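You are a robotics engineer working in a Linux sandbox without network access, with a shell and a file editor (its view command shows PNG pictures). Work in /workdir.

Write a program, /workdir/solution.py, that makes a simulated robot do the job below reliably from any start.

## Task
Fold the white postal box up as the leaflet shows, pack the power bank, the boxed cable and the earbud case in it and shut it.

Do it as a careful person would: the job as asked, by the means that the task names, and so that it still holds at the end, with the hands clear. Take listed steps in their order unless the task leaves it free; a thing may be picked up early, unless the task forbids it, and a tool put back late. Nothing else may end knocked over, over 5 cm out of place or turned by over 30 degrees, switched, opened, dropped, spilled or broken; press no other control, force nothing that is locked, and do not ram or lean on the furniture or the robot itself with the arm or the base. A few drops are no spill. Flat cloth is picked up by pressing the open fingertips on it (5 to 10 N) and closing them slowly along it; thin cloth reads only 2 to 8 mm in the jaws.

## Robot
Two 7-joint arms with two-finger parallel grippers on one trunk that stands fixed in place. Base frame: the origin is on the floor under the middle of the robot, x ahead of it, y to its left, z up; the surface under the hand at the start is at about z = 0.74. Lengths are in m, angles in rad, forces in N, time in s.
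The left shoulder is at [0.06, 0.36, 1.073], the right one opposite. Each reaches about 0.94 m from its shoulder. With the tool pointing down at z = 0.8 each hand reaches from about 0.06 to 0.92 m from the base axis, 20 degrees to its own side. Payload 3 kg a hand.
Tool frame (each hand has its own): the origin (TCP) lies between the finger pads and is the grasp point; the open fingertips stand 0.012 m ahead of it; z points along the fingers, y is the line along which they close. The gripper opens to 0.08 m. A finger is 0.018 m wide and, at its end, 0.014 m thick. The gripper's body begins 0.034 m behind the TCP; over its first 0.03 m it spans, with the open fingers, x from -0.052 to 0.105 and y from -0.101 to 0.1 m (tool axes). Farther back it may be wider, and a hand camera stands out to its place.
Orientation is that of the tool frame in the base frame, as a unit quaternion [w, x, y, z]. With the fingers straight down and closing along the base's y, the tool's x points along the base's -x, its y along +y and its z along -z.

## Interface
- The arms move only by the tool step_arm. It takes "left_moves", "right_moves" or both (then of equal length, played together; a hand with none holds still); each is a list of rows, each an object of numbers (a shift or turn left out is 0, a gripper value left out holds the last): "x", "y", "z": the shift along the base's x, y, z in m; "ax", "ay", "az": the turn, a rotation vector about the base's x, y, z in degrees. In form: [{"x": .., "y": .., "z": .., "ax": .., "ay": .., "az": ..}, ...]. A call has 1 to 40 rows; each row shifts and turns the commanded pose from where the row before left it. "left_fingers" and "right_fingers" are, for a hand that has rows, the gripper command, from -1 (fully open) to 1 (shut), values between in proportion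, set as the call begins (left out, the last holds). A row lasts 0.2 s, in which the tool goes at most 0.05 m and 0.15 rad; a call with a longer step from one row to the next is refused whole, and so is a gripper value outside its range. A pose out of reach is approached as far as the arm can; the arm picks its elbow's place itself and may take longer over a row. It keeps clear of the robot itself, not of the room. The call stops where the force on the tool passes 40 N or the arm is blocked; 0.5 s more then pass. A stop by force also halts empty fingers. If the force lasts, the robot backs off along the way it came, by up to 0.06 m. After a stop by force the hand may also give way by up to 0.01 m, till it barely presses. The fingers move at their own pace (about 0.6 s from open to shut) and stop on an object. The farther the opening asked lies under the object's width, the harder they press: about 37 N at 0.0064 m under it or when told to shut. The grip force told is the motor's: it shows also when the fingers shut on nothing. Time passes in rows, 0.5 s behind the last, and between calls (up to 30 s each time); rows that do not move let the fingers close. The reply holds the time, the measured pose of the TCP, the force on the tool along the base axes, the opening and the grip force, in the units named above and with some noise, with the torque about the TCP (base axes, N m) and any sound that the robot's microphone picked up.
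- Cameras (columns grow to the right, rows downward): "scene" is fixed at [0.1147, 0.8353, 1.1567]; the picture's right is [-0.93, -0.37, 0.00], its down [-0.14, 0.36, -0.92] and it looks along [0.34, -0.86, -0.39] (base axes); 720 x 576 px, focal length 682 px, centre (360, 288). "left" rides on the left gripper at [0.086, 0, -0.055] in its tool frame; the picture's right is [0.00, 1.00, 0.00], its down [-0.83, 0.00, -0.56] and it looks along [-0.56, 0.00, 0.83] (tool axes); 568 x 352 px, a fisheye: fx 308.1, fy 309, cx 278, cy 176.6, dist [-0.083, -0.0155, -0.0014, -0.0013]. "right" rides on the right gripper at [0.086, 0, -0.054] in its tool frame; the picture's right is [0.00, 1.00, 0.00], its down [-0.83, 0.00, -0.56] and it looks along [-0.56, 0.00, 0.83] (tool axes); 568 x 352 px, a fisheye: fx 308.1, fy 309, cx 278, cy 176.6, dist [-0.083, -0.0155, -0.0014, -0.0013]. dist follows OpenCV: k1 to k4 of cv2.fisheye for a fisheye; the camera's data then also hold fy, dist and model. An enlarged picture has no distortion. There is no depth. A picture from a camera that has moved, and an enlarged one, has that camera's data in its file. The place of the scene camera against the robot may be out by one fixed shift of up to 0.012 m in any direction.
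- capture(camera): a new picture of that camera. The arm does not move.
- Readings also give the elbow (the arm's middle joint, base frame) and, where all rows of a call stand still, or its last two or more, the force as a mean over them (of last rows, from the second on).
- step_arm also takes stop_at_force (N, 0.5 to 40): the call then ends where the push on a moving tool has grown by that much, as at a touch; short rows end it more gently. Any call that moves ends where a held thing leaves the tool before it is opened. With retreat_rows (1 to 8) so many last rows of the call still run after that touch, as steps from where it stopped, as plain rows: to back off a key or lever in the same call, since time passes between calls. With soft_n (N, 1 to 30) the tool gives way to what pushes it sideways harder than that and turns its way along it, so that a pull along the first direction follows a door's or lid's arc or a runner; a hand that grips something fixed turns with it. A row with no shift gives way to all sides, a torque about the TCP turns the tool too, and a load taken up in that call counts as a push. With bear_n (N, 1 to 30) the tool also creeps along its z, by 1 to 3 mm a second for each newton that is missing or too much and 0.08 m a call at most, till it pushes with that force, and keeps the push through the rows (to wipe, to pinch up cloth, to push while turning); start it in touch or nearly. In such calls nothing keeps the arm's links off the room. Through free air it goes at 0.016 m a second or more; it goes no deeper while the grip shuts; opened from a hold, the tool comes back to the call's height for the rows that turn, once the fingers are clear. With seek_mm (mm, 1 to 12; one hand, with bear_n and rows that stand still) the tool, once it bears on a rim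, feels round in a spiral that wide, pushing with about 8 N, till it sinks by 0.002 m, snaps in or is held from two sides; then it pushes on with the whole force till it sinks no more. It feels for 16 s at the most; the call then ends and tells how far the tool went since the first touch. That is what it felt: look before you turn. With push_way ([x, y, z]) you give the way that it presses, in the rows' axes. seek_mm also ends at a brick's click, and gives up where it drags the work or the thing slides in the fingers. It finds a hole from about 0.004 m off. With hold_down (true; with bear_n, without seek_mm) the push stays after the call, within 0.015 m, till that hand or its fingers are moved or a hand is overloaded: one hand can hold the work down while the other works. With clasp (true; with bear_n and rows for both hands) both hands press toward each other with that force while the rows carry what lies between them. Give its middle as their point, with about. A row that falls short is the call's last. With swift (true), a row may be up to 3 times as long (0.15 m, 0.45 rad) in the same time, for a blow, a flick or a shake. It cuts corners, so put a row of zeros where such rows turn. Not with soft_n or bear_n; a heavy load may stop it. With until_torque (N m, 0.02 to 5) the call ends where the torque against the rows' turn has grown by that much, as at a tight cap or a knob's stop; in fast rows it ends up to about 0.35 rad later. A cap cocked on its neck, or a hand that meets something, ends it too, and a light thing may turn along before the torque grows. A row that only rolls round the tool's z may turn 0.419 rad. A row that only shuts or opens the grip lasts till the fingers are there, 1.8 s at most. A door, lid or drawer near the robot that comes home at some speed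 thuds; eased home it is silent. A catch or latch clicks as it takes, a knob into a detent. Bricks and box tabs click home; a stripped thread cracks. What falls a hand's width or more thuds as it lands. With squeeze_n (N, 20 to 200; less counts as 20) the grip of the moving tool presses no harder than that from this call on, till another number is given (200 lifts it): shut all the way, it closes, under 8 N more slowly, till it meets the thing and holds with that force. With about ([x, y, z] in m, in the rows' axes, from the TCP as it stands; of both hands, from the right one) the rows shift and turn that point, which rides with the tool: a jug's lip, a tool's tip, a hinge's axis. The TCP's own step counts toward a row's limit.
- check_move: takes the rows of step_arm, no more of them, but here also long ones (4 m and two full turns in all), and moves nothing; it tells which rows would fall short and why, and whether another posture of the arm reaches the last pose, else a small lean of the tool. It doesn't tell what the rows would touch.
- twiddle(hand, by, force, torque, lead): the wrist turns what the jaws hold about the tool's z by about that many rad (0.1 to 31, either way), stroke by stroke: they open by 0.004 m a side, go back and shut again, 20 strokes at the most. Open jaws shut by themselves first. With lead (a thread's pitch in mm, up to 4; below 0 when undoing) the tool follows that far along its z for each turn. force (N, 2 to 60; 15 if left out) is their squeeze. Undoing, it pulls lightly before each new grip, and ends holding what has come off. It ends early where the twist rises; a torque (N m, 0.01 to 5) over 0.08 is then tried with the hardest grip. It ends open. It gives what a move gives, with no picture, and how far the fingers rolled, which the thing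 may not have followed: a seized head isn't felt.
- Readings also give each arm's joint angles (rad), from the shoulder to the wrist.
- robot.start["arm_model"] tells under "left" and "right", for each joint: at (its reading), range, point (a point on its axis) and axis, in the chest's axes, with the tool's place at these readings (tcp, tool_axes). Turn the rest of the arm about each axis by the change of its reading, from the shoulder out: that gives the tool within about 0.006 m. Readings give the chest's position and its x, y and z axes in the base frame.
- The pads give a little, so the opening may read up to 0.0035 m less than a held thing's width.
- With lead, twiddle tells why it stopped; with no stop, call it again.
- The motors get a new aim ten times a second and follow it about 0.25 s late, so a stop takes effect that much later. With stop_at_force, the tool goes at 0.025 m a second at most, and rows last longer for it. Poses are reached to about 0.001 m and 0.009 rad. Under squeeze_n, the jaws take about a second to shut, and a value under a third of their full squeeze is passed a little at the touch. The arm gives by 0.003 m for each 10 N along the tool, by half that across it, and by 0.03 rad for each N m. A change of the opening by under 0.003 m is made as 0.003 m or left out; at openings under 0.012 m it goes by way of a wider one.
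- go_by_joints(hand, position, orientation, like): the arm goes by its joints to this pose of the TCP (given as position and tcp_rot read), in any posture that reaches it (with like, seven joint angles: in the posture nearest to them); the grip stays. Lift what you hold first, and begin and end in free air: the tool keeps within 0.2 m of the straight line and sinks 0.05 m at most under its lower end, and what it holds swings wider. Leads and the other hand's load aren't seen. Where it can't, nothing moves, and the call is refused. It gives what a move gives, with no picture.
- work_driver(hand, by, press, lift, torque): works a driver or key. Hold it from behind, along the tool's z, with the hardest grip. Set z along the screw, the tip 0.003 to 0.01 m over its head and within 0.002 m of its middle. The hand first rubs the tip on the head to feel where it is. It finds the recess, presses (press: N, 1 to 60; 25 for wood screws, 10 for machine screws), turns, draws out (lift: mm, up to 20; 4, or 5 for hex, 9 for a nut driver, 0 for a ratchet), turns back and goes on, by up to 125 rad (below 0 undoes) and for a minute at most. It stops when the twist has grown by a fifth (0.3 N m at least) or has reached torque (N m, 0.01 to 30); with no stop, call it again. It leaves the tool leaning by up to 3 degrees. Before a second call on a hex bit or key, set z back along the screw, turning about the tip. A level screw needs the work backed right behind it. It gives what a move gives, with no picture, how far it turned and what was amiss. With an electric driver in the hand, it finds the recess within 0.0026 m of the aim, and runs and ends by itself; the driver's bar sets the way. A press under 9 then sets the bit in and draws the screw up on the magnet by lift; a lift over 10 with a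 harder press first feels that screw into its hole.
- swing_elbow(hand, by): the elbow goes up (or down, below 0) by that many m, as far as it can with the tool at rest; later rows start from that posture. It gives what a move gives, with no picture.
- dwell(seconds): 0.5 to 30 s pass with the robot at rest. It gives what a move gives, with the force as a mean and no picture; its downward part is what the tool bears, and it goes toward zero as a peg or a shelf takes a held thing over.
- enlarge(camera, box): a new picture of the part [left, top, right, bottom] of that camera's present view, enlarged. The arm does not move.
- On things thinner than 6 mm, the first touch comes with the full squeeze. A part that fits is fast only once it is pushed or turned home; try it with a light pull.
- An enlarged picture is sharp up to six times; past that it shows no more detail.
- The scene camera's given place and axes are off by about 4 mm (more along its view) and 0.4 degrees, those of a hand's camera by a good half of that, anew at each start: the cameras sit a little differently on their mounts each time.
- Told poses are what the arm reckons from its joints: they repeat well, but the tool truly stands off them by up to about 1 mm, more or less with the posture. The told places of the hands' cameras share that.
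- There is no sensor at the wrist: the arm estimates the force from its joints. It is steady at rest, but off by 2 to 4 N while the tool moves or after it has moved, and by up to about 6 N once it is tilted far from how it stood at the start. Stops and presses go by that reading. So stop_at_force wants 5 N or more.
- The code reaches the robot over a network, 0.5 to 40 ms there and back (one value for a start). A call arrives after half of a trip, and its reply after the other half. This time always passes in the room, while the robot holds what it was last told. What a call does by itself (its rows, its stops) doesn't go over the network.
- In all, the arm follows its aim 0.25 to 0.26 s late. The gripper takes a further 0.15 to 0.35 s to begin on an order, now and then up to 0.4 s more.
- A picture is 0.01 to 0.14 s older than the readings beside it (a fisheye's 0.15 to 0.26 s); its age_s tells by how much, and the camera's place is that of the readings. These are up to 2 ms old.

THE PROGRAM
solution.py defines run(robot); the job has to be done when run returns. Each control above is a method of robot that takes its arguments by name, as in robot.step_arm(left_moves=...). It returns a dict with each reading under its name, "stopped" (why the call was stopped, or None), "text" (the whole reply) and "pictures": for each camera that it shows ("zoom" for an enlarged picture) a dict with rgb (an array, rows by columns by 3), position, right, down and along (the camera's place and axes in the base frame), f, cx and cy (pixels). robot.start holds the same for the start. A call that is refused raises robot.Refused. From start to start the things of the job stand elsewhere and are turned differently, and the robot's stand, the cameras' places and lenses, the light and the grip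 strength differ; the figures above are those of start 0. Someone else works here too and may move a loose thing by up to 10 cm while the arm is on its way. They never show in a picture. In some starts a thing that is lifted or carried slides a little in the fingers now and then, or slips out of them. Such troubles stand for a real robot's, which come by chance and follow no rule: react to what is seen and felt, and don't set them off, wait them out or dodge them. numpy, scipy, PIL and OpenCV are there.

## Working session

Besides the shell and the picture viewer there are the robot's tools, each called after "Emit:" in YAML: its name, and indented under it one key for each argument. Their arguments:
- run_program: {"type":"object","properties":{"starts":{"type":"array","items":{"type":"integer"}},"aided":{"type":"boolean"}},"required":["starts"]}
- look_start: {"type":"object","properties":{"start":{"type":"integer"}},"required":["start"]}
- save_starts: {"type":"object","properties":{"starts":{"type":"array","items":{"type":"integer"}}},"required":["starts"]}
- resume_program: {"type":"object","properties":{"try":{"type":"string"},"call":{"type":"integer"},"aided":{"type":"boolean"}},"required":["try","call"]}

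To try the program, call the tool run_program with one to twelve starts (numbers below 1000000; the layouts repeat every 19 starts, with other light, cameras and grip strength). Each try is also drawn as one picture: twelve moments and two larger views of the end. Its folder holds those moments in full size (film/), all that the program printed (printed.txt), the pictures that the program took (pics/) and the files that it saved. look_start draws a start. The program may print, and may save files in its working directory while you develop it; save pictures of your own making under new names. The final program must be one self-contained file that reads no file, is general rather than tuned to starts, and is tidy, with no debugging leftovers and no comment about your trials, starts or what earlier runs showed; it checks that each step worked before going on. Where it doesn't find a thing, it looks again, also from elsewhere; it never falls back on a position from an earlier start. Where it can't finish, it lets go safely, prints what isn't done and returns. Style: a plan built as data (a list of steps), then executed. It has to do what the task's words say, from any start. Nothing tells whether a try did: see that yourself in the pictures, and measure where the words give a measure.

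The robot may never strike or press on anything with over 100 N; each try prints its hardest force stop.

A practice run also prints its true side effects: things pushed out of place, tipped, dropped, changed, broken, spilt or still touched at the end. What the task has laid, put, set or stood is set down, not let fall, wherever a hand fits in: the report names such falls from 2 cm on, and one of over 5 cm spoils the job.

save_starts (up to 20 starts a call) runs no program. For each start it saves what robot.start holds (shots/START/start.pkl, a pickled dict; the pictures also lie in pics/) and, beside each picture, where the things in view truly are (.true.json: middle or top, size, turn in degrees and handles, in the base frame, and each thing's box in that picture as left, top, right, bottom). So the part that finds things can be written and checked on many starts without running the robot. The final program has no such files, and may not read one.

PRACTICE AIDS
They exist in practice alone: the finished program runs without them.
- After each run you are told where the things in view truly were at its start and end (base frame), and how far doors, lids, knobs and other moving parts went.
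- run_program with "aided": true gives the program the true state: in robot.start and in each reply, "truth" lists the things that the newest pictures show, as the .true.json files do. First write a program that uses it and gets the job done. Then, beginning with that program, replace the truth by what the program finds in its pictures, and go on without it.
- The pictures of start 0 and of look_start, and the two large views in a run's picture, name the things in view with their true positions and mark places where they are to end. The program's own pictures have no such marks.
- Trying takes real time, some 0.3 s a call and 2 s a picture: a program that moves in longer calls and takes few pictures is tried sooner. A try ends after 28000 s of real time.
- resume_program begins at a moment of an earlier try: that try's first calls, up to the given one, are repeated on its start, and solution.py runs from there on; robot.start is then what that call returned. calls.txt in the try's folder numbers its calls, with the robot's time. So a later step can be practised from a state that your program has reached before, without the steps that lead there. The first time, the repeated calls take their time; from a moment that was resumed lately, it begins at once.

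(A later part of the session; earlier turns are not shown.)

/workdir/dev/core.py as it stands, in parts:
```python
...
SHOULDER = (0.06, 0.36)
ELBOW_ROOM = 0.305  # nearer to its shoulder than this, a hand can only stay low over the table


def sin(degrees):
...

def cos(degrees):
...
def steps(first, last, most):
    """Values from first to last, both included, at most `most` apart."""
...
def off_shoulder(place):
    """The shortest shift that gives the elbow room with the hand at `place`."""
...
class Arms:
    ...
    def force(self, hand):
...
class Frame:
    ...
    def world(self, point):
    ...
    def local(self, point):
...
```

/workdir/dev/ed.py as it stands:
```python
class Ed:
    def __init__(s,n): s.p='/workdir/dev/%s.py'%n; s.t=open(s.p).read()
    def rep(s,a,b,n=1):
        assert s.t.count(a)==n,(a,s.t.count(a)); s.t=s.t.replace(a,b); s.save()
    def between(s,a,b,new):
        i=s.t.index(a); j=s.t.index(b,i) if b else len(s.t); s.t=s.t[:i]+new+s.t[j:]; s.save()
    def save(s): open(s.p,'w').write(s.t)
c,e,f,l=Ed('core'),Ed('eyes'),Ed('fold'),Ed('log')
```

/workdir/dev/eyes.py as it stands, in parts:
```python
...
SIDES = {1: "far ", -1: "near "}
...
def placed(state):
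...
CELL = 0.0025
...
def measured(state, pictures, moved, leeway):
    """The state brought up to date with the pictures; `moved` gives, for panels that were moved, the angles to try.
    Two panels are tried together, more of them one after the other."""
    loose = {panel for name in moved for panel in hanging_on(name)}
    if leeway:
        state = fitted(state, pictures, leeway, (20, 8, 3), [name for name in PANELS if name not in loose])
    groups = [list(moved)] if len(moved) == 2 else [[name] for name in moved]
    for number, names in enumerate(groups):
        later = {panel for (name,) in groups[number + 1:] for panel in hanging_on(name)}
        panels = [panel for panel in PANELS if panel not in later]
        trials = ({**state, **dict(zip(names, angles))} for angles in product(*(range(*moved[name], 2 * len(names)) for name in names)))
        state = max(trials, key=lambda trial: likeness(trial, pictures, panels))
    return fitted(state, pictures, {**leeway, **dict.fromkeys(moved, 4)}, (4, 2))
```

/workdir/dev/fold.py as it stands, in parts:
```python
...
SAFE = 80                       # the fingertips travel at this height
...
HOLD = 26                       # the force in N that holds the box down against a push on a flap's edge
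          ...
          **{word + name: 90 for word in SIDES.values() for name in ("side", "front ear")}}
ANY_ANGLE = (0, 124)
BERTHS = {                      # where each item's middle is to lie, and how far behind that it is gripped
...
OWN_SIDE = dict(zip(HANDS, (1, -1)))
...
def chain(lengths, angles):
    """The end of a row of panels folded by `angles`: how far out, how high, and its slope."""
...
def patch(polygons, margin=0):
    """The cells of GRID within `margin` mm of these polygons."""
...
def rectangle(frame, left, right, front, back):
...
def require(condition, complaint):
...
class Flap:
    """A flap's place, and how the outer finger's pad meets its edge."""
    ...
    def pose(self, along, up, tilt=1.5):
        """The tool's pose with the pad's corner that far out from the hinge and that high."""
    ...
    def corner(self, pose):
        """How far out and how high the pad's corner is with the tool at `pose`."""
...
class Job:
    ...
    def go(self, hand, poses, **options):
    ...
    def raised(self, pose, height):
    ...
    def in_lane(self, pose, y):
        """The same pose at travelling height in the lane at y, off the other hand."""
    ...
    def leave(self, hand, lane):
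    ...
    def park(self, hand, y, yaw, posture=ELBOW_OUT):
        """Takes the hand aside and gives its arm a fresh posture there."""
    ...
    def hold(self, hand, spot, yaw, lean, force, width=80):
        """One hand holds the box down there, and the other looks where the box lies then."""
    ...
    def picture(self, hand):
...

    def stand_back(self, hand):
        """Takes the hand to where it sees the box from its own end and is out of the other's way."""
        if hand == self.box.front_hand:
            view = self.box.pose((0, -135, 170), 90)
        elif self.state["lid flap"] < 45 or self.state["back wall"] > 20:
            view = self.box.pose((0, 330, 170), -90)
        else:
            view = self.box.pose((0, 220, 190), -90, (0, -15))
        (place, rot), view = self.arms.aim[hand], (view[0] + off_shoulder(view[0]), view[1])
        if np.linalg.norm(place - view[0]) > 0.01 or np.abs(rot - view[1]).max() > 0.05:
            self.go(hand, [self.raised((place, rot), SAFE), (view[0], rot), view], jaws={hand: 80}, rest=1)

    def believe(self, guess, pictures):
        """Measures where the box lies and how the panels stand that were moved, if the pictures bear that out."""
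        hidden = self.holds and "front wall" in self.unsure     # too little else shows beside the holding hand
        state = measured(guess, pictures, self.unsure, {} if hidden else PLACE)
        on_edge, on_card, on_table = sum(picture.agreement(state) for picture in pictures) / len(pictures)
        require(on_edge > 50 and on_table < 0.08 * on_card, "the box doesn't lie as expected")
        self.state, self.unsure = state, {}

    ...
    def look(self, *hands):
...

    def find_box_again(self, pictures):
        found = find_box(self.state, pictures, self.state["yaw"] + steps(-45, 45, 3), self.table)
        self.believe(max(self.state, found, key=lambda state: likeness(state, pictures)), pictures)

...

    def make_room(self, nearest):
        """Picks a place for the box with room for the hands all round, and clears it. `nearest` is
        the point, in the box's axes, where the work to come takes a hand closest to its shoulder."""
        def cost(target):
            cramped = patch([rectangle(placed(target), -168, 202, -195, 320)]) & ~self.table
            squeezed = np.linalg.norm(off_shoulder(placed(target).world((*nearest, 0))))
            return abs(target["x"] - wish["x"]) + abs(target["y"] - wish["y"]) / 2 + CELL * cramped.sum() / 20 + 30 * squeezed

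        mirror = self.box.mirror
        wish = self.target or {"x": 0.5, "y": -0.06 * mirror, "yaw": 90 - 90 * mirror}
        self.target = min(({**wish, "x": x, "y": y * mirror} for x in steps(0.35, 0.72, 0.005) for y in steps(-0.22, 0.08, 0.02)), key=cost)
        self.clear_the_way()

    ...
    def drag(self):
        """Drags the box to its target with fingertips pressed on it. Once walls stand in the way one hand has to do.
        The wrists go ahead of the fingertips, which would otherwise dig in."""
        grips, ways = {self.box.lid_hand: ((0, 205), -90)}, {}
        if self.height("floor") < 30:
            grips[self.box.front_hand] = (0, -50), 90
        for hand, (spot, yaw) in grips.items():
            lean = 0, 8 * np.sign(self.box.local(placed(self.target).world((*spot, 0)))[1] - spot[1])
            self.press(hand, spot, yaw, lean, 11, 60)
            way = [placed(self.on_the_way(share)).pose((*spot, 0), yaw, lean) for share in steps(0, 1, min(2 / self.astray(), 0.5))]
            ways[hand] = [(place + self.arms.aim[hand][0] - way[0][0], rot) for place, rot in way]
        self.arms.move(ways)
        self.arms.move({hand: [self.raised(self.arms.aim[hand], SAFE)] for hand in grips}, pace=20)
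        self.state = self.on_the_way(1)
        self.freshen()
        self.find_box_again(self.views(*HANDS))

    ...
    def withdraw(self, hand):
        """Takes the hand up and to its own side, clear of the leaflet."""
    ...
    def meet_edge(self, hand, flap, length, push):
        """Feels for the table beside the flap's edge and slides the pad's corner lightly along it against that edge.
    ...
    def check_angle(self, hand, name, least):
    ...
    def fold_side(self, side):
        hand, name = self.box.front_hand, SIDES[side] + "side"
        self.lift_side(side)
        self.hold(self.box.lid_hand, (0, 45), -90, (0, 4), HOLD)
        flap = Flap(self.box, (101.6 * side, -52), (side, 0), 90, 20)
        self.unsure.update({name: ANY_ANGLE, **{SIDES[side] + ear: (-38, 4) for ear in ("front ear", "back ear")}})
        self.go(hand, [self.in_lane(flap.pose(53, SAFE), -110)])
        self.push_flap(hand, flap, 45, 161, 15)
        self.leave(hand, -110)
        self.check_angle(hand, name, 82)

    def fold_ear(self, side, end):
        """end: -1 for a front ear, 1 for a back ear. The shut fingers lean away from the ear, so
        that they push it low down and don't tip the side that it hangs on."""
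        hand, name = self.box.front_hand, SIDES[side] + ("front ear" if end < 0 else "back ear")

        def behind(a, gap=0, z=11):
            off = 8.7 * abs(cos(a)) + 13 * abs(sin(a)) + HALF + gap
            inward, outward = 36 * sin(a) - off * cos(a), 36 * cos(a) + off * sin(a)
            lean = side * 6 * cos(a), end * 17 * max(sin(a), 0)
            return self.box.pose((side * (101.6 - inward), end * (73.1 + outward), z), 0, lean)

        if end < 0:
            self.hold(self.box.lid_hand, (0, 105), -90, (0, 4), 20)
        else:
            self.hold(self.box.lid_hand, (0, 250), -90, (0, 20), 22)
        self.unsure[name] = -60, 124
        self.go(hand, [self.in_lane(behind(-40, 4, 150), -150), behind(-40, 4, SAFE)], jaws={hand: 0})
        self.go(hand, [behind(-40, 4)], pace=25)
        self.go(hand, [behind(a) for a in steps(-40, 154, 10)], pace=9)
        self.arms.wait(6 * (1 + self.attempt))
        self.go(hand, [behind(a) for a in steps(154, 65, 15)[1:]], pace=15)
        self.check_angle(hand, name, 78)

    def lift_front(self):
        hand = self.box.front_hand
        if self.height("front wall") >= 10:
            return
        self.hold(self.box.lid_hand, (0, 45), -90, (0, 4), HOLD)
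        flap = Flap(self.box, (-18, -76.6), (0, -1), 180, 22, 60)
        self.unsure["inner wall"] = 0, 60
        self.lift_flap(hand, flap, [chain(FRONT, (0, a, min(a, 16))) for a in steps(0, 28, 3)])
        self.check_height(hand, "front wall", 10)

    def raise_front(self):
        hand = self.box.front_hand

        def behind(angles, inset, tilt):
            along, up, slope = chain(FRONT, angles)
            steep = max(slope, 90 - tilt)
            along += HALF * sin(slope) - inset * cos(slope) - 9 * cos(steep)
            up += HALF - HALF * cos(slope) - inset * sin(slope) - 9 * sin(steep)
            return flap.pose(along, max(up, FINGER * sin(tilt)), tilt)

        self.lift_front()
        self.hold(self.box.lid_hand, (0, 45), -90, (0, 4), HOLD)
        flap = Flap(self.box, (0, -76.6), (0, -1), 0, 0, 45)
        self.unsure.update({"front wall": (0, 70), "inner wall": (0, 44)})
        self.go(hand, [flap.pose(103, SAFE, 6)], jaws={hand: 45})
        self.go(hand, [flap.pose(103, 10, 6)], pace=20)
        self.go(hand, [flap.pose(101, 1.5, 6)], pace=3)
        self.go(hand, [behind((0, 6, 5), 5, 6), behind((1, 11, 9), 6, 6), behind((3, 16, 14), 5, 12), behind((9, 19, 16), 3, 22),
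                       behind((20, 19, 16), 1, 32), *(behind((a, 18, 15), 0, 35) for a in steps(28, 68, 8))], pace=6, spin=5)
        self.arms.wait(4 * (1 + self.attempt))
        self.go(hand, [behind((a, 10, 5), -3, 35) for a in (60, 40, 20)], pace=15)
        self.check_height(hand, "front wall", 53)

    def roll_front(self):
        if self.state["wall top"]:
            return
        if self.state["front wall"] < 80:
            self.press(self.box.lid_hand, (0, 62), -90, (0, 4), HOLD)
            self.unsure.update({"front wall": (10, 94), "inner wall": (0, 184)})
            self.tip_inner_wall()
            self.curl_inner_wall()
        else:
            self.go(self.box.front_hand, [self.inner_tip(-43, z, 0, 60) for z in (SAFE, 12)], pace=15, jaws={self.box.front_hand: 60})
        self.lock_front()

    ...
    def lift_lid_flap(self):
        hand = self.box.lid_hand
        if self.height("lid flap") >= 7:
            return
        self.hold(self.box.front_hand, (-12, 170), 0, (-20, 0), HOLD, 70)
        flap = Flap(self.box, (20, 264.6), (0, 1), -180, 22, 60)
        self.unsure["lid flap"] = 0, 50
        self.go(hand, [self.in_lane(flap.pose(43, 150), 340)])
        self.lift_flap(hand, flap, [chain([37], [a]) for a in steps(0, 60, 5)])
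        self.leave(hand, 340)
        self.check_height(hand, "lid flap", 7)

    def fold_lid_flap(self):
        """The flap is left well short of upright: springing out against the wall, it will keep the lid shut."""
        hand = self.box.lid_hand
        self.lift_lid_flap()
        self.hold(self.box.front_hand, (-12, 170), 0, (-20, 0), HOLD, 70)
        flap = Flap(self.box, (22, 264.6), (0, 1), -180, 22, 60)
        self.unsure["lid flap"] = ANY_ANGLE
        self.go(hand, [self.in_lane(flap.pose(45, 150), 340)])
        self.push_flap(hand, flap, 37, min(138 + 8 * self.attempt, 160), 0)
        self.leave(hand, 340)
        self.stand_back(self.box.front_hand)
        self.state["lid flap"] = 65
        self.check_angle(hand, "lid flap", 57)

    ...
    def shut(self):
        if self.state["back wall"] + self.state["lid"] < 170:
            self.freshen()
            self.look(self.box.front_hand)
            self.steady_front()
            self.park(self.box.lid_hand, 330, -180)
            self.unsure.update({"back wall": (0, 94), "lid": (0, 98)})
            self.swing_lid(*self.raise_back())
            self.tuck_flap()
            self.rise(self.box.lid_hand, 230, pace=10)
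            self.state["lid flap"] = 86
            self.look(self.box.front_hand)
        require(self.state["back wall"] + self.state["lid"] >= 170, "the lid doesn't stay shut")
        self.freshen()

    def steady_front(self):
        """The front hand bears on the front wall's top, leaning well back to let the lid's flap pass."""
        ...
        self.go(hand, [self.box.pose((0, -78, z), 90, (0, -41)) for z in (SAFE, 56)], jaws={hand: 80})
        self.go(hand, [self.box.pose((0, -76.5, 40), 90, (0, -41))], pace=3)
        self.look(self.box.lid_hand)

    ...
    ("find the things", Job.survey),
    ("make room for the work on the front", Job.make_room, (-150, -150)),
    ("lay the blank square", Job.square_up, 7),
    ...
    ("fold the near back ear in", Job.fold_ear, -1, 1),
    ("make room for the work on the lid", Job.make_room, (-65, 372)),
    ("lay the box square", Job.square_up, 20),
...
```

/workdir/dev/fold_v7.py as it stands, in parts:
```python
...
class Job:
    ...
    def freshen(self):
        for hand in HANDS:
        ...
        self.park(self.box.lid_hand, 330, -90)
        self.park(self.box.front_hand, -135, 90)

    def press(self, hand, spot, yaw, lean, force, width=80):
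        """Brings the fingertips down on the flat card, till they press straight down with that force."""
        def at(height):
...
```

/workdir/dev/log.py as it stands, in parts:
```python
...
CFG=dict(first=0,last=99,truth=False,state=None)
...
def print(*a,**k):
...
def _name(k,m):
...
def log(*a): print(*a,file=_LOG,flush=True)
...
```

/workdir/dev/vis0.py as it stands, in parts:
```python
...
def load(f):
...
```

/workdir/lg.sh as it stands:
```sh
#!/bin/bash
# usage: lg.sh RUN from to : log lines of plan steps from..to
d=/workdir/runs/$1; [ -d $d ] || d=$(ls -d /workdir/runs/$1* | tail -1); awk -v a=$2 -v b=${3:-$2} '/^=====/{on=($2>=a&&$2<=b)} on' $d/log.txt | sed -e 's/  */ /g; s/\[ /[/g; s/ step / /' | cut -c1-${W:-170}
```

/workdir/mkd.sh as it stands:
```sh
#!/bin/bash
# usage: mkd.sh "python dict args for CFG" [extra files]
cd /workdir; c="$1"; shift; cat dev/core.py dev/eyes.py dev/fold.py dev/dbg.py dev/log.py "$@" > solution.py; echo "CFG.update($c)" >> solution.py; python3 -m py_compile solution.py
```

```bash
cd /workdir; cp dev/fold.py dev/fold_v9.py; cp dev/core.py dev/core_v9.py; cp dev/eyes.py dev/eyes_v9.py; python3 - <<'E'
exec(open('/workdir/dev/ed.py').read())
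# explicit angle lists
e.rep('''product(*(range(*moved[name], 2 * len(names)) for name in names))''','''product(*(moved[name][::2 * len(names)] for name in names))''')
f.rep('ANY_ANGLE = (0, 124)','ANY_ANGLE = range(124)')
f.rep('ear: (-38, 4) for','ear: range(-38, 4) for')
f.rep('self.unsure[name] = -60, 124','self.unsure[name] = [*range(-60, -26), *range(10, 124)]      # splayed out as before, or pushed in')
f.rep('self.unsure["inner wall"] = 0, 60','self.unsure["inner wall"] = range(60)')
f.rep('{"front wall": (0, 70), "inner wall": (0, 44)}','{"front wall": range(70), "inner wall": range(44)}')
f.rep('{"front wall": (10, 94), "inner wall": (0, 184)}','{"front wall": range(10, 94), "inner wall": range(184)}')
f.rep('self.unsure["lid flap"] = 0, 50','self.unsure["lid flap"] = range(50)')
f.rep('{"back wall": (0, 94), "lid": (0, 98)}','{"back wall": range(94), "lid": range(98)}')
# reach
c.rep('''ELBOW_ROOM = 0.305  # nearer to its shoulder than this, a hand can only stay low over the table
''','''ELBOW_ROOM = 0.305  # nearer to its shoulder than this, a hand can only stay low over the table
REACH = 0.785       # and farther from it, the wrist doesn't get
''')
f.between('    def make_room(self, nearest):','        mirror = self.box.mirror','''    def make_room(self, lid_wrist, front_wrist):
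        """Picks a place for the box with room for the hands all round, and clears it. The arguments are
        the outermost points, in the box's axes, that the work to come takes each wrist to."""
        def cost(target):
            box, strain = placed(target), 0
            cramped = patch([rectangle(box, -168, 202, -195, 320)]) & ~self.table
            for hand, points in ((box.lid_hand, lid_wrist), (box.front_hand, front_wrist)):
                for point in points:
                    distance = np.linalg.norm(box.world((*point, 0))[:2] - np.multiply(SHOULDER, (1, OWN_SIDE[hand])))
                    strain += max(ELBOW_ROOM - distance, 0, distance - REACH)
            return abs(target["x"] - wish["x"]) + abs(target["y"] - wish["y"]) / 2 + CELL * cramped.sum() / 20 + 30 * strain

''')
f.rep('for y in steps(-0.22, 0.08, 0.02))','for y in steps(-0.26, 0.08, 0.01))')
f.rep('Job.make_room, (-150, -150))','Job.make_room, [(0, 55)], [(-150, -150), (157, 88), (104, 156)])')
f.rep('Job.make_room, (-65, 372))','Job.make_room, [(-65, 372), (106, 317), (49, 21)], [(49, 21), (0, 102)])')
# one-hand drag: other hand out of the way
f.rep('''            grips[self.box.front_hand] = (0, -50), 90
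''','''            grips[self.box.front_hand] = (0, -50), 90
        else:
            self.withdraw(self.box.front_hand)
''')
# views
f.between('    def stand_back(self, hand):','    def believe(','''    def stand_back(self, hand, view=None):
        """Takes the hand to where it sees the box from its own end and is out of the other's way."""
        view = view or (self.box.pose((0, -135, 170), 90) if hand == self.box.front_hand else self.box.pose((0, 330, 170), -90))
        (place, rot), view = self.arms.aim[hand], (view[0] + off_shoulder(view[0]), view[1])
        if np.linalg.norm(place - view[0]) > 0.01 or np.abs(rot - view[1]).max() > 0.05:
            self.go(hand, [self.raised((place, rot), SAFE), (view[0], rot), view], jaws={hand: 80}, rest=1)

''')
f.rep('''    def find_box_again(self, pictures):''','''    def look_over_lid(self):
        """Looks from above the lid, whose raised flap would hide it from farther back."""
        self.stand_back(self.box.lid_hand, self.box.pose((0, 220, 190), -90, (0, -15)))
        self.believe(self.state, [self.picture(self.box.lid_hand)])

    def find_box_again(self, pictures):''')
f.rep('''        hand = self.box.lid_hand
        self.lift_lid_flap()
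''','''        hand = self.box.lid_hand
        if self.state["lid flap"] >= 57:
            return
        self.lift_lid_flap()
''')
f.rep('''        self.stand_back(self.box.front_hand)
        self.state["lid flap"] = 65
        self.check_angle(hand, "lid flap", 57)''','''        self.park(self.box.front_hand, -135, 90)
        self.state["lid flap"] = 65
        self.look_over_lid()
        require(self.state["lid flap"] >= 57, "the lid's flap stands at only %.0f degrees" % self.state["lid flap"])''')
f.rep('''(0, -41))], pace=3)
        self.look(self.box.lid_hand)''','''(0, -41))], pace=3)
        self.look_over_lid()''')
E
grep -n "self.look(\|check_angle(\|check_height(" dev/fold.py | sed -n 1,60p | cut -c1-110; cat dev/masks.py | head -30; python3 - <<'E'
import pickle,numpy as np,sys
sys.path.insert(0,'/workdir')
for r in ('122_start3','122_start9','122_start8','122_start10'):
    d=pickle.load(open('/workdir/runs/%s/st3.pkl'%r,'rb')); t=d['table']; X=np.arange(0.1,1.1,0.0025); Y=np.arange(-0.9,0.9,0.0025)
    print(r,d['target'],[(round(y,2),X[t[:,np.abs(Y-y).argmin()]][[0,-1]].round(3).tolist()) for y in (-0.4,-0.2,0,0.2)])
E
```

```text
161:            self.look(OTHER[hand])
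273:        self.look(*HANDS)
352:        self.look(self.box.front_hand)
462:        self.look(self.box.front_hand)
528:    def check_angle(self, hand, name, least):
529:        self.look(hand)
532:    def check_height(self, hand, name, least):
533:        self.look(hand)
548:        self.check_height(hand, name, 8)
559:        self.check_angle(hand, name, 82)
582:        self.check_angle(hand, name, 78)
592:        self.check_height(hand, "front wall", 10)
615:        self.check_height(hand, "front wall", 53)
676:        self.look(hand)
688:        self.check_height(hand, name, 7)
699:        self.check_angle(hand, name, 86)
711:        self.check_height(hand, "lid flap", 7)
735:            self.look(self.box.front_hand)
743:            self.look(self.box.front_hand)
import sys; sys.argv=[sys.argv[0]]+sys.argv[1:]
exec(open('/workdir/dev/show.py').read().split("if __name__")[0])
d,L=looks(sys.argv[1]); S=pickle.load(open(d+'/st1.pkl','rb')); st=S['state']
ns=sorted(n for dd,n in FILES if dd==d)[:6]
P=[pic(d,n,st=st) for n in ns]
im=np.zeros((*GRID.shape[:2],3),np.uint8); im[S['within']]=(60,60,60); im[S['table']]=(120,100,60)
bare=np.any([p.from_above(st,'table',0) for p in P[:4]],0); im[bare]+=np.uint8((50,30,0))
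for name,c in zip(ITEMS,((200,0,255),(255,0,0),(0,255,255))):
    im[P[int(sys.argv[2])].standing(st,name,0,GRID)]=c
Image.fromarray(cv2.resize(im[::-1,::-1],None,fx=1.5,fy=1.5)).save('/workdir/pics/t.png')
122_start3 {'x': np.float64(0.6599999999999999), 'y': np.float64(-0.06), 'yaw': 0} [(-0.4, [0.49, 1.098]), (-0.2, [0.49, 0.925]), (0, [0.49, 0.953]), (0.2, [0.488, 1.098])]
122_start9 {'x': np.float64(0.365), 'y': np.float64(0.060000000000000026), 'yaw': 0} [(-0.4, [0.198, 0.888]), (-0.2, [0.268, 0.888]), (0, [0.193, 0.568]), (0.2, [0.193, 0.57])]
122_start8 {'x': np.float64(0.46499999999999997), 'y': np.float64(-0.04000000000000001), 'yaw': 0} [(-0.4, [0.245, 0.85]), (-0.2, [0.243, 0.688]), (0, [0.245, 0.668]), (0.2, [0.245, 0.943])]
122_start10 {'x': np.float64(0.515), 'y': np.float64(0.06), 'yaw': 180} [(-0.4, [0.345, 0.985]), (-0.2, [0.345, 0.795]), (0, [0.345, 0.788]), (0.2, [0.345, 1.038])]
```

```bash
cd /workdir; cat > dev/x9.py <<'E'

def truth_of(j,name):
    for cam in j.__dict__.get('cams',('scene',j.box.lid_hand,j.box.front_hand)):
        T={t['name']:t for t in j.robot.r.capture(camera=cam)['truth']}
        for k,t in T.items():
            if 'now' in t and _name(k,j.box.mirror)==name: return t
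def snap(j,hand,flap,name,length,free):
    t=truth_of(j,name); a=j.arms; f=a.force(hand)-free
    if not t: return np.nan,'?'
    hinge=(j.box.local(t['pivot'])[:2]-flap.hinge)@flap.out; ang=t['now']; x,z=flap.corner(a.pose(hand))
    return ang,'a%.1f dz%.1f z%.1f pen%.1f F%.0f,%.0f|'%(ang,j.box.local(t['pivot'])[2]+length*sin(ang)-z,z,hinge+length*cos(ang)-x,f@flap.outward,f[2])
def trial(self,hand,flap,name,length,push,ramp,top,step):
    self.go(hand, [flap.pose(length + 6, 12)], jaws={hand: flap.width})
    inset, free = self.meet_edge(hand, flap, length, push)
    f=self.arms.force(hand)-free; x,z=flap.corner(self.arms.pose(hand))
    give,path = 0.45 * push,[]
    for along, up, slope in [chain([length],[a]) for a in steps(0,top,step)[1:]]:
        deep, lead = give + slope*ramp, min(slope / 4, 4)
        path.append(flap.pose(along - deep * cos(slope) - lead * sin(slope) + give - inset, up - deep * sin(slope) + lead * cos(slope) - 0.5))
    self.go(hand,path,pace=12)
    a,txt=snap(self,hand,flap,name,length,free)
    self.go(hand, [flap.pose(length + 6, 12)], pace=10)
    log('   TRIAL',name,push,ramp,top,step,'OK' if a>6 else 'SLIP','in%.1f x%.1f z%.1f F%.0f,%.0f'%(inset,x-length,z,f@flap.outward,f[2]),txt)
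    return '%.0f'%a
def lift_side(self,side):
    hand, name = self.box.front_hand, SIDES[side] + "side"
    self.hold(self.box.lid_hand, (0, 28), -90, (0, 20), HOLD)
    flap=Flap(self.box, (101.6 * side, -32), (side, 0), 90, 22)
    self.go(hand, [self.in_lane(flap.pose(51, SAFE), -120),flap.pose(51, SAFE)])
    o=[]
    for args in CFG['combos']:
        try: o.append(trial(self,hand,flap,name,45,*args))
        except Failed as e: o.append('STOP')
    _pr(name,*o,'rest',truth_of(self,name)['now'])
    self.leave(hand, -120)
Job.lift_side=lift_side
TRIES=3
E
./mkd.sh "last=4,combos=[(p,r,14,s) for s in (5,14) for r in (0.2,0.35,0.55) for p in (11,14,17)]" dev/x9.py
```

```text
(no output)
```

Emit:
run_program:
  starts: [3,4,10]
  aided: true

```text
start 3: the program ran to its end; ended at 224 s after 127 calls; force stops 0; side effects: none; picture: runs/123_start3/film.png
truly, at the start (base frame, m): white postal box middle [0.712, 0.056, 0.741], turned 6.0 degrees; power bank middle [0.613, 0.446, 0.75], turned -58.0 degrees; white postal box inside top [0.712, 0.058, 0.743], turned 6.0 degrees; boxed cable middle [0.597, -0.212, 0.75], turned -9.0 degrees; earbud case middle [0.697, -0.446, 0.75], turned 52.0 degrees; white postal box left front ear middle [0.6, -0.059, 0.741], turned to -0.0 degrees (shut 90.0, open 0.0); white postal box left lid wing middle [0.578, 0.239, 0.741], turned to 0.0 degrees (shut 90.0, open 0.0); white postal box inner wall middle [0.728, -0.094, 0.741], turned to 0.0 degrees (shut 90.0, open 0.0); white postal box left back ear middle [0.578, 0.141, 0.741], turned to 0.0 degrees (shut 90.0, open 0.0); white postal box wall top middle [0.725, -0.069, 0.741], turned to -0.0 degrees (shut 90.0, open 0.0); white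 postal box front wall middle [0.723, -0.043, 0.741], turned to -0.0 degrees (shut 90.0, open 0.0); white postal box lid middle [0.691, 0.248, 0.741], turned to 0.0 degrees (shut 90.0, open 0.0); white postal box left side middle [0.589, 0.043, 0.741], turned to 0.0 degrees (shut 90.0, open 0.0); white postal box lid flap middle [0.682, 0.337, 0.741], turned to 0.0 degrees (shut 90.0, open 0.0); white postal box back wall middle [0.701, 0.155, 0.741], turned to -0.0 degrees (shut 90.0, open 0.0); white postal box right front ear middle [0.846, -0.032, 0.741], turned to -0.0 degrees (shut 90.0, open 0.0)
truly, at the end (base frame, m): white postal box middle [0.712, 0.056, 0.741], turned 6.0 degrees; power bank middle [0.613, 0.446, 0.75], turned -58.0 degrees; white postal box inside top [0.712, 0.058, 0.743], turned 6.0 degrees; boxed cable middle [0.597, -0.212, 0.75], turned -9.0 degrees; earbud case middle [0.697, -0.446, 0.75], turned 52.0 degrees; white postal box lid flap middle [0.682, 0.337, 0.741], turned to 0.0 degrees (shut 90.0, open 0.0); white postal box lid middle [0.691, 0.248, 0.741], turned to 0.0 degrees (shut 90.0, open 0.0); white postal box left lid wing middle [0.578, 0.239, 0.741], turned to 0.0 degrees (shut 90.0, open 0.0); white postal box right lid wing middle [0.805, 0.263, 0.741], turned to 0.0 degrees (shut 90.0, open 0.0); white postal box back wall middle [0.701, 0.155, 0.741], turned to -0.0 degrees (shut 90.0, open 0.0); white postal box left back ear middle [0.578, 0.141, 0.741], turned to 0.0 degrees (shut 90.0, open 0.0); white postal box right back ear middle [0.825, 0.167, 0.741], turned to 0.0 degrees (shut 90.0, open 0.0); white postal box left side middle [0.589, 0.043, 0.741], turned to 0.0 degrees (shut 90.0, open 0.0); white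 postal box right side middle [0.835, 0.069, 0.741], turned to 0.0 degrees (shut 90.0, open 0.0); white postal box inner wall middle [0.728, -0.094, 0.741], turned to 0.0 degrees (shut 90.0, open 0.0); white postal box wall top middle [0.725, -0.069, 0.741], turned to -0.0 degrees (shut 90.0, open 0.0)
truly, parts that move: white postal box left front ear turns from 90 (shut) to 0 (open) degrees: -0 at the start, -0 to -0 on the way, -0 at the end; white postal box left lid wing turns from 90 (shut) to 0 (open) degrees: 0 at the start, 0 to 0 on the way, 0 at the end; white postal box inner wall turns from 90 (shut) to 0 (open) degrees: 0 at the start, 0 to 0 on the way, 0 at the end; white postal box left back ear turns from 90 (shut) to 0 (open) degrees: 0 at the start, 0 to 0 on the way, 0 at the end; white postal box wall top turns from 90 (shut) to 0 (open) degrees: -0 at the start, -0 to -0 on the way, -0 at the end; white postal box front wall turns from 90 (shut) to 0 (open) degrees: -0 at the start, -0 to -0 on the way, -0 at the end; white postal box lid turns from 90 (shut) to 0 (open) degrees: 0 at the start, 0 to 0 on the way, 0 at the end; white postal box left side turns from 90 (shut) to 0 (open) degrees: 0 at the start, 0 to 0 on the way, 0 at the end
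[1] the arm stopped: row 6 (row 6: the arm would meet the other arm; short by 0.02 m and 0.017 rad)
[1] the arm stopped: row 6 (row 6: the arm would meet the other arm; short by 0.02 m and 0.017 rad)
[1] the arm stopped: row 5 (row 5: the arm would meet the other arm; short by 0.011 m and 0.017 rad)

[1] NOT DONE

start 4: the program ran to its end; ended at 624 s after 656 calls; force stops 0; side effects: post box is still touched; picture: runs/123_start4/film.png
truly, at the start (base frame, m): white postal box middle [0.508, -0.058, 0.741], turned -4.0 degrees; power bank middle [0.319, 0.298, 0.75], turned -126.0 degrees; white postal box inside top [0.508, -0.056, 0.743], turned -4.0 degrees; boxed cable middle [0.41, -0.375, 0.75], turned 168.0 degrees; earbud case middle [0.602, -0.356, 0.75], turned 168.0 degrees; white postal box lid middle [0.52, 0.135, 0.741], turned to 0.0 degrees (shut 90.0, open 0.0); white postal box back wall middle [0.514, 0.041, 0.741], turned to -0.0 degrees (shut 90.0, open 0.0); white postal box right lid wing middle [0.634, 0.13, 0.741], turned to 0.0 degrees (shut 90.0, open 0.0); white postal box right back ear middle [0.638, 0.032, 0.741], turned to 0.0 degrees (shut 90.0, open 0.0); white postal box lid flap middle [0.526, 0.224, 0.741], turned to 0.0 degrees (shut 90.0, open 0.0); white postal box left lid wing middle [0.407, 0.145, 0.741], turned to 0.0 degrees (shut 90.0, open 0.0); white postal box left back ear middle [0.391, 0.048, 0.741], turned to 0.0 degrees (shut 90.0, open 0.0); box leaflet middle [0.781, 0.005, 0.873], turned -85.0 degrees; white postal box right side middle [0.632, -0.066, 0.741], turned to 0.0 degrees (shut 90.0, open 0.0); white postal box inner wall middle [0.498, -0.208, 0.741], turned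 to 0.0 degrees (shut 90.0, open 0.0); white postal box left side middle [0.384, -0.05, 0.741], turned to 0.0 degrees (shut 90.0, open 0.0)
truly, at the end (base frame, m): white postal box middle [0.479, -0.06, 0.741], turned -3.0 degrees; power bank middle [0.386, 0.384, 0.75], turned 0.0 degrees; white postal box inside top [0.479, -0.059, 0.743], turned -3.0 degrees; boxed cable middle [0.411, -0.442, 0.75], turned -180.0 degrees; earbud case middle [0.602, -0.356, 0.75], turned 168.0 degrees; white postal box back wall middle [0.484, 0.039, 0.742], turned to 0.0 degrees (shut 90.0, open 0.0); white postal box left front ear middle [0.35, -0.156, 0.742], turned to 0.3 degrees (shut 90.0, open 0.0); white postal box right side middle [0.603, -0.066, 0.742], turned to 2.3 degrees (shut 90.0, open 0.0); white postal box left side middle [0.355, -0.054, 0.741], turned to 0.0 degrees (shut 90.0, open 0.0); white postal box front wall middle [0.474, -0.159, 0.742], turned to 0.0 degrees (shut 90.0, open 0.0); white postal box wall top middle [0.473, -0.185, 0.742], turned to -0.0 degrees (shut 90.0, open 0.0); white postal box inner wall middle [0.471, -0.211, 0.742], turned to -0.0 degrees (shut 90.0, open 0.0); white postal box right back ear middle [0.607, 0.032, 0.742], turned to -0.0 degrees (shut 90.0, open 0.0); white postal box left back ear middle [0.36, 0.044, 0.742], turned to 0.5 degrees (shut 90.0, open 0.0); white postal box lid middle [0.488, 0.133, 0.742], turned to -0.0 degrees (shut 90.0, open 0.0); white postal box right front ear middle [0.598, -0.168, 0.742], turned to -0.0 degrees (shut 90.0, open 0.0)
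truly, parts that move: white postal box lid turns from 90 (shut) to 0 (open) degrees: 0 at the start, -0.1 to 0 on the way, -0 at the end; white postal box back wall turns from 90 (shut) to 0 (open) degrees: -0 at the start, -0 to -0 on the way, 0 at the end; white postal box right lid wing turns from 90 (shut) to 0 (open) degrees: 0 at the start, 0 to 0 on the way, 0 at the end; white postal box right back ear turns from 90 (shut) to 0 (open) degrees: 0 at the start, 0 to 0 on the way, -0 at the end; white postal box lid flap turns from 90 (shut) to 0 (open) degrees: 0 at the start, 0 to 0 on the way, 0 at the end; white postal box left lid wing turns from 90 (shut) to 0 (open) degrees: 0 at the start, 0 to 0 on the way, 0 at the end; white postal box left back ear turns from 90 (shut) to 0 (open) degrees: 0 at the start, 0 to 0.5 on the way, 0.5 at the end; white postal box right side turns from 90 (shut) to 0 (open) degrees: 0 at the start, 0 to 15.4 on the way, 2.3 at the end
far side 15 15 2 2 2 2 2 1 1 2 2 2 2 2 2 2 2 2 rest 2.4
near side -0 -0 -0 -0 -0 -0 -0 -0 -0 -0 -0 -0 -0 -0 -0 -0 -0 -0 rest -0.0

[4] END call 618 t=624

start 10: the program ran to its end; ended at 595 s after 635 calls; force stops 0; side effects: post box is still touched; picture: runs/123_start10/film.png
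truly, at the start (base frame, m): white postal box middle [0.578, -0.024, 0.741], turned -180.0 degrees; power bank middle [0.414, 0.298, 0.75], turned -154.0 degrees; white postal box inside top [0.578, -0.026, 0.743], turned -180.0 degrees; boxed cable middle [0.432, -0.375, 0.75], turned 64.0 degrees; earbud case middle [0.571, -0.393, 0.75], turned -80.0 degrees; white postal box wall top middle [0.577, 0.101, 0.741], turned to -0.0 degrees (shut 90.0, open 0.0); white postal box front wall middle [0.577, 0.075, 0.741], turned to -0.0 degrees (shut 90.0, open 0.0); white postal box inner wall middle [0.577, 0.126, 0.741], turned to 0.0 degrees (shut 90.0, open 0.0); white postal box right front ear middle [0.453, 0.077, 0.741], turned to -0.0 degrees (shut 90.0, open 0.0); white postal box right lid wing middle [0.465, -0.221, 0.741], turned to 0.0 degrees (shut 90.0, open 0.0); white postal box right side middle [0.454, -0.025, 0.741], turned to 0.0 degrees (shut 90.0, open 0.0); white postal box lid flap middle [0.58, -0.307, 0.741], turned to 0.0 degrees (shut 90.0, open 0.0); white postal box lid middle [0.579, -0.218, 0.741], turned to 0.0 degrees (shut 90.0, open 0.0); white postal box left front ear middle [0.701, 0.078, 0.741], turned to -0.0 degrees (shut 90.0, open 0.0); white postal box right back ear middle [0.455, -0.124, 0.741], turned to 0.0 degrees (shut 90.0, open 0.0); white postal box left side middle [0.702, -0.024, 0.741], turned to 0.0 degrees (shut 90.0, open 0.0)
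truly, at the end (base frame, m): white postal box middle [0.517, 0.058, 0.741], turned -178.0 degrees; power bank middle [0.414, 0.443, 0.75], turned 0.0 degrees; white postal box inside top [0.517, 0.057, 0.743], turned -178.0 degrees; boxed cable middle [0.432, -0.375, 0.75], turned 64.0 degrees; earbud case middle [0.571, -0.393, 0.75], turned -80.0 degrees; white postal box back wall middle [0.521, -0.041, 0.742], turned to 0.0 degrees (shut 90.0, open 0.0); white postal box right front ear middle [0.388, 0.155, 0.742], turned to 0.3 degrees (shut 90.0, open 0.0); white postal box left side middle [0.64, 0.064, 0.746], turned to 12.6 degrees (shut 90.0, open 0.0); white postal box right side middle [0.393, 0.053, 0.741], turned to -0.0 degrees (shut 90.0, open 0.0); white postal box front wall middle [0.512, 0.157, 0.742], turned to 0.0 degrees (shut 90.0, open 0.0); white postal box wall top middle [0.511, 0.183, 0.742], turned to -0.0 degrees (shut 90.0, open 0.0); white postal box left back ear middle [0.644, -0.035, 0.746], turned to 0.0 degrees (shut 90.0, open 0.0); white postal box inner wall middle [0.51, 0.209, 0.742], turned to -0.0 degrees (shut 90.0, open 0.0); white postal box right back ear middle [0.397, -0.046, 0.742], turned to 0.3 degrees (shut 90.0, open 0.0); white postal box lid middle [0.525, -0.135, 0.742], turned to -0.0 degrees (shut 90.0, open 0.0); white postal box left front ear middle [0.636, 0.165, 0.746], turned to -0.0 degrees (shut 90.0, open 0.0)
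truly, parts that move: white postal box wall top turns from 90 (shut) to 0 (open) degrees: -0 at the start, -0 to -0 on the way, -0 at the end; white postal box front wall turns from 90 (shut) to 0 (open) degrees: -0 at the start, -0 to -0 on the way, 0 at the end; white postal box inner wall turns from 90 (shut) to 0 (open) degrees: 0 at the start, 0 to 0 on the way, -0 at the end; white postal box right front ear turns from 90 (shut) to 0 (open) degrees: -0 at the start, -0 to 0.3 on the way, 0.3 at the end; white postal box right lid wing turns from 90 (shut) to 0 (open) degrees: 0 at the start, 0 to 0 on the way, 0 at the end; white postal box right side turns from 90 (shut) to 0 (open) degrees: 0 at the start, -0.1 to 0 on the way, -0 at the end; white postal box lid flap turns from 90 (shut) to 0 (open) degrees: 0 at the start, 0 to 0 on the way, 0 at the end; white postal box lid turns from 90 (shut) to 0 (open) degrees: 0 at the start, -0.1 to 0 on the way, -0 at the end
far side 16 17 19 21 22 23 26 27 29 28 28 27 29 29 29 30 30 29 rest 12.7
near side -0 -0 -0 -0 -0 -0 -0 -0 -0 -0 -0 -0 -0 -0 -0 -0 -0 -0 rest -0.0

[4] END call 597 t=595
```

```bash
cd /workdir; for r in 123_start4 123_start10; do grep TRIAL runs/$r/log.txt | sed 's/  */ /g; s/TRIAL//' | awk 'NR<=7 || (NR>=19 && NR<=28)'; done; W=130 ./lg.sh 123_start4 4 | grep -v AGREE | head -22 | cut -c1-110;  W=150 ./lg.sh 123_start3 1 | grep -v "AGREE\|ITEM" | grep -B7 -m1 "PRINT" | cut -c1-140
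```

```text
  far side 11 0.2 14 5 OK in7.1 x-3.1 z1.8 F11,-0 a15.4 dz-0.3 z13.3 pen0.9 F13,-2|
  far side 14 0.2 14 5 OK in10.0 x-5.0 z1.5 F13,0 a15.0 dz-0.0 z12.7 pen1.1 F15,-3|
  far side 17 0.2 14 5 SLIP in13.4 x-7.0 z1.9 F15,2 a2.2 dz-8.8 z11.6 pen10.4 F2,-1|
  far side 11 0.35 14 5 SLIP in12.9 x-7.0 z1.4 F11,-0 a2.3 dz-8.6 z11.4 pen12.0 F-0,-1|
  far side 14 0.35 14 5 SLIP in13.7 x-7.1 z1.4 F13,2 a2.3 dz-7.8 z10.6 pen12.4 F2,1|
  far side 17 0.35 14 5 SLIP in16.5 x-7.9 z1.6 F15,2 a2.3 dz-7.4 z10.2 pen13.4 F1,-1|
  far side 11 0.55 14 5 SLIP in14.4 x-8.1 z1.5 F11,2 a2.0 dz-7.4 z10.0 pen14.6 F0,-1|
  near side 11 0.2 14 5 SLIP in8.5 x-11.6 z3.3 F9,6 a-0.0 dz-8.9 z9.9 pen27.8 F2,-2|
  near side 14 0.2 14 5 SLIP in16.7 x-16.8 z3.4 F9,11 a-0.0 dz-9.8 z10.8 pen35.2 F1,-2|
  near side 17 0.2 14 5 SLIP in17.4 x-15.8 z3.1 F10,14 a-0.0 dz-8.3 z9.3 pen34.4 F0,-2|
  near side 11 0.35 14 5 SLIP in8.9 x-8.7 z3.2 F9,14 a-0.0 dz-8.6 z9.6 pen27.8 F-0,-1|
  near side 14 0.35 14 5 SLIP in18.0 x-18.1 z3.2 F9,11 a-0.0 dz-8.8 z9.8 pen36.6 F-1,0|
  near side 17 0.35 14 5 SLIP in16.6 x-12.5 z3.0 F13,15 a-0.0 dz-8.0 z9.0 pen34.4 F2,-1|
  near side 11 0.55 14 5 SLIP in16.5 x-15.5 z3.0 F7,11 a-0.0 dz-8.4 z9.4 pen37.5 F0,-0|
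  near side 14 0.55 14 5 SLIP in16.3 x-14.7 z3.1 F10,10 a-0.0 dz-8.0 z9.0 pen36.6 F0,-1|
  near side 17 0.55 14 5 SLIP in17.6 x-11.8 z3.1 F13,16 a-0.0 dz-7.8 z8.8 pen36.3 F-0,-2|
  near side 11 0.2 14 14 SLIP in15.1 x-11.5 z2.9 F8,11 a-0.0 dz-9.5 z10.5 pen29.4 F0,-1|
  far side 11 0.2 14 5 OK in6.2 x-3.0 z1.4 F10,-0 a15.6 dz0.3 z12.8 pen1.7 F11,-3|
  far side 14 0.2 14 5 OK in9.6 x-4.8 z1.4 F13,1 a16.8 dz0.5 z13.5 pen1.6 F17,-2|
  far side 17 0.2 14 5 OK in13.8 x-6.7 z1.8 F17,2 a18.9 dz1.6 z14.0 pen1.8 F18,-1|
  far side 11 0.35 14 5 OK in11.3 x-7.2 z1.0 F9,0 a21.3 dz3.2 z14.1 pen1.1 F16,-2|
  far side 14 0.35 14 5 OK in13.7 x-7.7 z1.4 F14,1 a22.0 dz3.7 z14.2 pen1.3 F20,0|
  far side 17 0.35 14 5 OK in16.7 x-8.1 z2.7 F15,-1 a22.6 dz3.3 z15.0 pen1.6 F20,1|
  far side 11 0.55 14 5 OK in14.0 x-8.1 z1.3 F11,1 a26.0 dz5.9 z14.8 pen0.9 F19,1|
  near side 11 0.2 14 5 SLIP in6.6 x-9.4 z2.8 F9,10 a-0.0 dz-11.0 z12.0 pen25.2 F0,-2|
  near side 14 0.2 14 5 SLIP in17.0 x-19.3 z3.1 F9,8 a-0.0 dz-11.0 z12.0 pen36.1 F2,-2|
  near side 17 0.2 14 5 SLIP in18.8 x-22.3 z3.0 F8,9 a-0.0 dz-10.6 z11.6 pen35.6 F0,-1|
  near side 11 0.35 14 5 SLIP in9.1 x-10.8 z2.9 F9,10 a-0.0 dz-10.7 z11.7 pen28.1 F0,-2|
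  near side 14 0.35 14 5 SLIP in15.7 x-16.5 z3.0 F11,9 a-0.0 dz-9.4 z10.4 pen34.5 F1,-2|
  near side 17 0.35 14 5 SLIP in17.9 x-20.8 z3.1 F8,7 a-0.0 dz-9.1 z10.1 pen35.3 F1,-1|
  near side 11 0.55 14 5 SLIP in16.6 x-20.5 z3.1 F6,4 a-0.0 dz-9.7 z10.7 pen35.8 F0,-1|
  near side 14 0.55 14 5 SLIP in16.1 x-17.1 z2.9 F9,9 a-0.0 dz-9.4 z10.4 pen35.0 F1,-2|
  near side 17 0.55 14 5 SLIP in19.0 x-21.0 z3.0 F5,4 a-0.0 dz-8.9 z9.9 pen37.2 F-0,-2|
  near side 11 0.2 14 14 SLIP in10.7 x-10.2 z2.9 F9,9 a-0.0 dz-10.9 z11.9 pen24.0 F1,-1|
===== 4 lift the near side call 312
313 t350 L [-1.4 27.5 6.2] F[-3 2 24] o80 *W [-102.3 -23.5 82.9] F[0 0 1] o80 d[10.4 0.6 -1.4] e45 j0.7 e43 j0
314 t352 L [-1.4 27.5 6.2] F[-3 0 24] o80 *W [-103.8 -23.3 15.2] F[1 -1 2] o80 d[8.9 0.8 -1.1] e45 j0.7 e38 j-
315 t353 L [-1.4 27.5 6.2] F[-3 1 24] o80 *W [-102.8 -22.8 11.4] F[1 0 3] o80 d[8.9 1.3 -0.9] e45 j0.7 e38 j-0
316 t354 L [-1.4 27.5 6.2] F[-3 1 23] o80 *W [-102.9 -23. 6.4] F[2 -1 22] o80 e45 j0.7 e38 j-0.1
317 t355 L [-1.4 27.5 6.2] F[-2 0 23] o80 *W [-103. -23. 6.6] F[2 -1 16] o80 e45 j0.7 e38 j-0.0
318 t356 L [-1.3 27.6 6.2] F[-2 0 23] o80 *W [-102.7 -22.9 6.4] F[-9 0 17] o80 e45 j0.7 e37 j-0.1
319 t356 L [-1.3 27.6 6.2] F[-2 1 23] o80 *W [-102.6 -22.9 6.4] F[-9 0 14] o80 e45 j0.7 e37 j-0.1
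320 t357 L [-1.2 27.6 6.2] F[-2 0 23] o80 *W [-100.9 -23.1 7. ] F[-6 -1 7] o80 e45 j0.7 e37 j-0.1
321 t358 L [-1.2 27.6 6.2] F[-2 1 23] o80 *W [-99.3 -22.8 6.8] F[-6 -1 9] o80 e45 j0.7 e37 j-0.1
322 t359 L [-1.2 27.6 6.2] F[-2 0 23] o80 *W [-98. -22.5 6.9] F[-7 -1 8] o80 e45 j0.7 e37 j-0.1
323 t359 L [-1.1 27.6 6.2] F[-2 0 23] o80 *W [-96.4 -22.8 7.2] F[-7 0 7] o80 e45 j0.7 e37 j-0.1
324 t360 L [-1.1 27.6 6.2] F[-2 0 23] o80 *W [-95.7 -23. 6.6] F[-7 0 10] o80 e45 j0.7 e37 j-0.1
325 t361 L [-1.1 27.6 6.2] F[-2 0 23] o80 *W [-95. -23.2 6.9] F[-8 1 9] o80 e45 j0.7 e37 j-0.1
326 t362 L [-1. 27.6 6.2] F[-2 0 23] o80 *W [-84.4 -23.2 14. ] F[-1 0 1] o80 d[9.1 1. -2.2] e45 j0.7 e37 j-0.1
327 t363 L [-1. 27.6 6.2] F[-2 0 23] o80 *W [-102.7 -22.9 15.4] F[1 0 2] o80 d[9.9 1.2 -0.9] e45 j0.7 e36 j-0.
 TRIAL near side 11 0.2 14 5 SLIP in8.5 x-11.6 z3.3 F9,6 a-0.0 dz-8.9 z9.9 pen27.8 F2,-2|
328 t364 L [-1. 27.6 6.2] F[-2 1 23] o80 *W [-104. -23.3 14.5] F[1 0 2] o80 d[8.7 0.8 -1.8] e45 j0.7 e35 j-0.1
329 t364 L [-1. 27.6 6.2] F[-2 1 23] o80 *W [-102.5 -23.3 11.5] F[0 0 2] o80 d[9.2 0.8 -0.8] e45 j0.7 e36 j-0.
330 t366 L [-1. 27.6 6.2] F[-2 0 23] o80 *W [-102.4 -23.7 6.4] F[2 -3 21] o79 e45 j0.7 e35 j-0.1
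331 t366 L [-1. 27.6 6.2] F[-2 1 24] o80 *W [-102.4 -23.6 6.7] F[2 -1 15] o79 e45 j0.7 e36 j-0.1
332 t367 L [-1. 27.6 6.2] F[-1 0 22] o80 *W [-102. -23.5 6.3] F[-10 -4 16] o80 e45 j0.7 e34 j-0.1
19 t34 *W [-69.1 -498.5 59.9] F[-1 -1 0] o80 e58 j1.4 e38 j0.6
21 t35 *W [-69. -498.5 60. ] F[-1 -1 0] o66 e58 j1.4 e38 j0.6
22 t38 *W [-68.6 -499.2 6. ] F[0 0 1] o66 e58 j1.4 e39 j0.6
23 t40 *W [-68.6 -499.3 6. ] F[0 0 1] o44 e58 j1.4 e39 j0.6
24 t41 dwel e58 j1.4 e39 j0.6
25 t50 *W [-151.4 130. 33.4] F[-1 -1 -1] o44 d[-1.4 0.8 -0.6] e58 j1.4 e12 j0.8
26 t51 *W [-148.8 228.5 34.1] F[0 0 -2] o44 d[-5.2 -99.7 0.1] e58 j1.4 e9 j1.1
 PRINT the arm stopped: row 6 (row 6: the arm would meet the other arm; short by 0.02 m and 0.017 rad)
```

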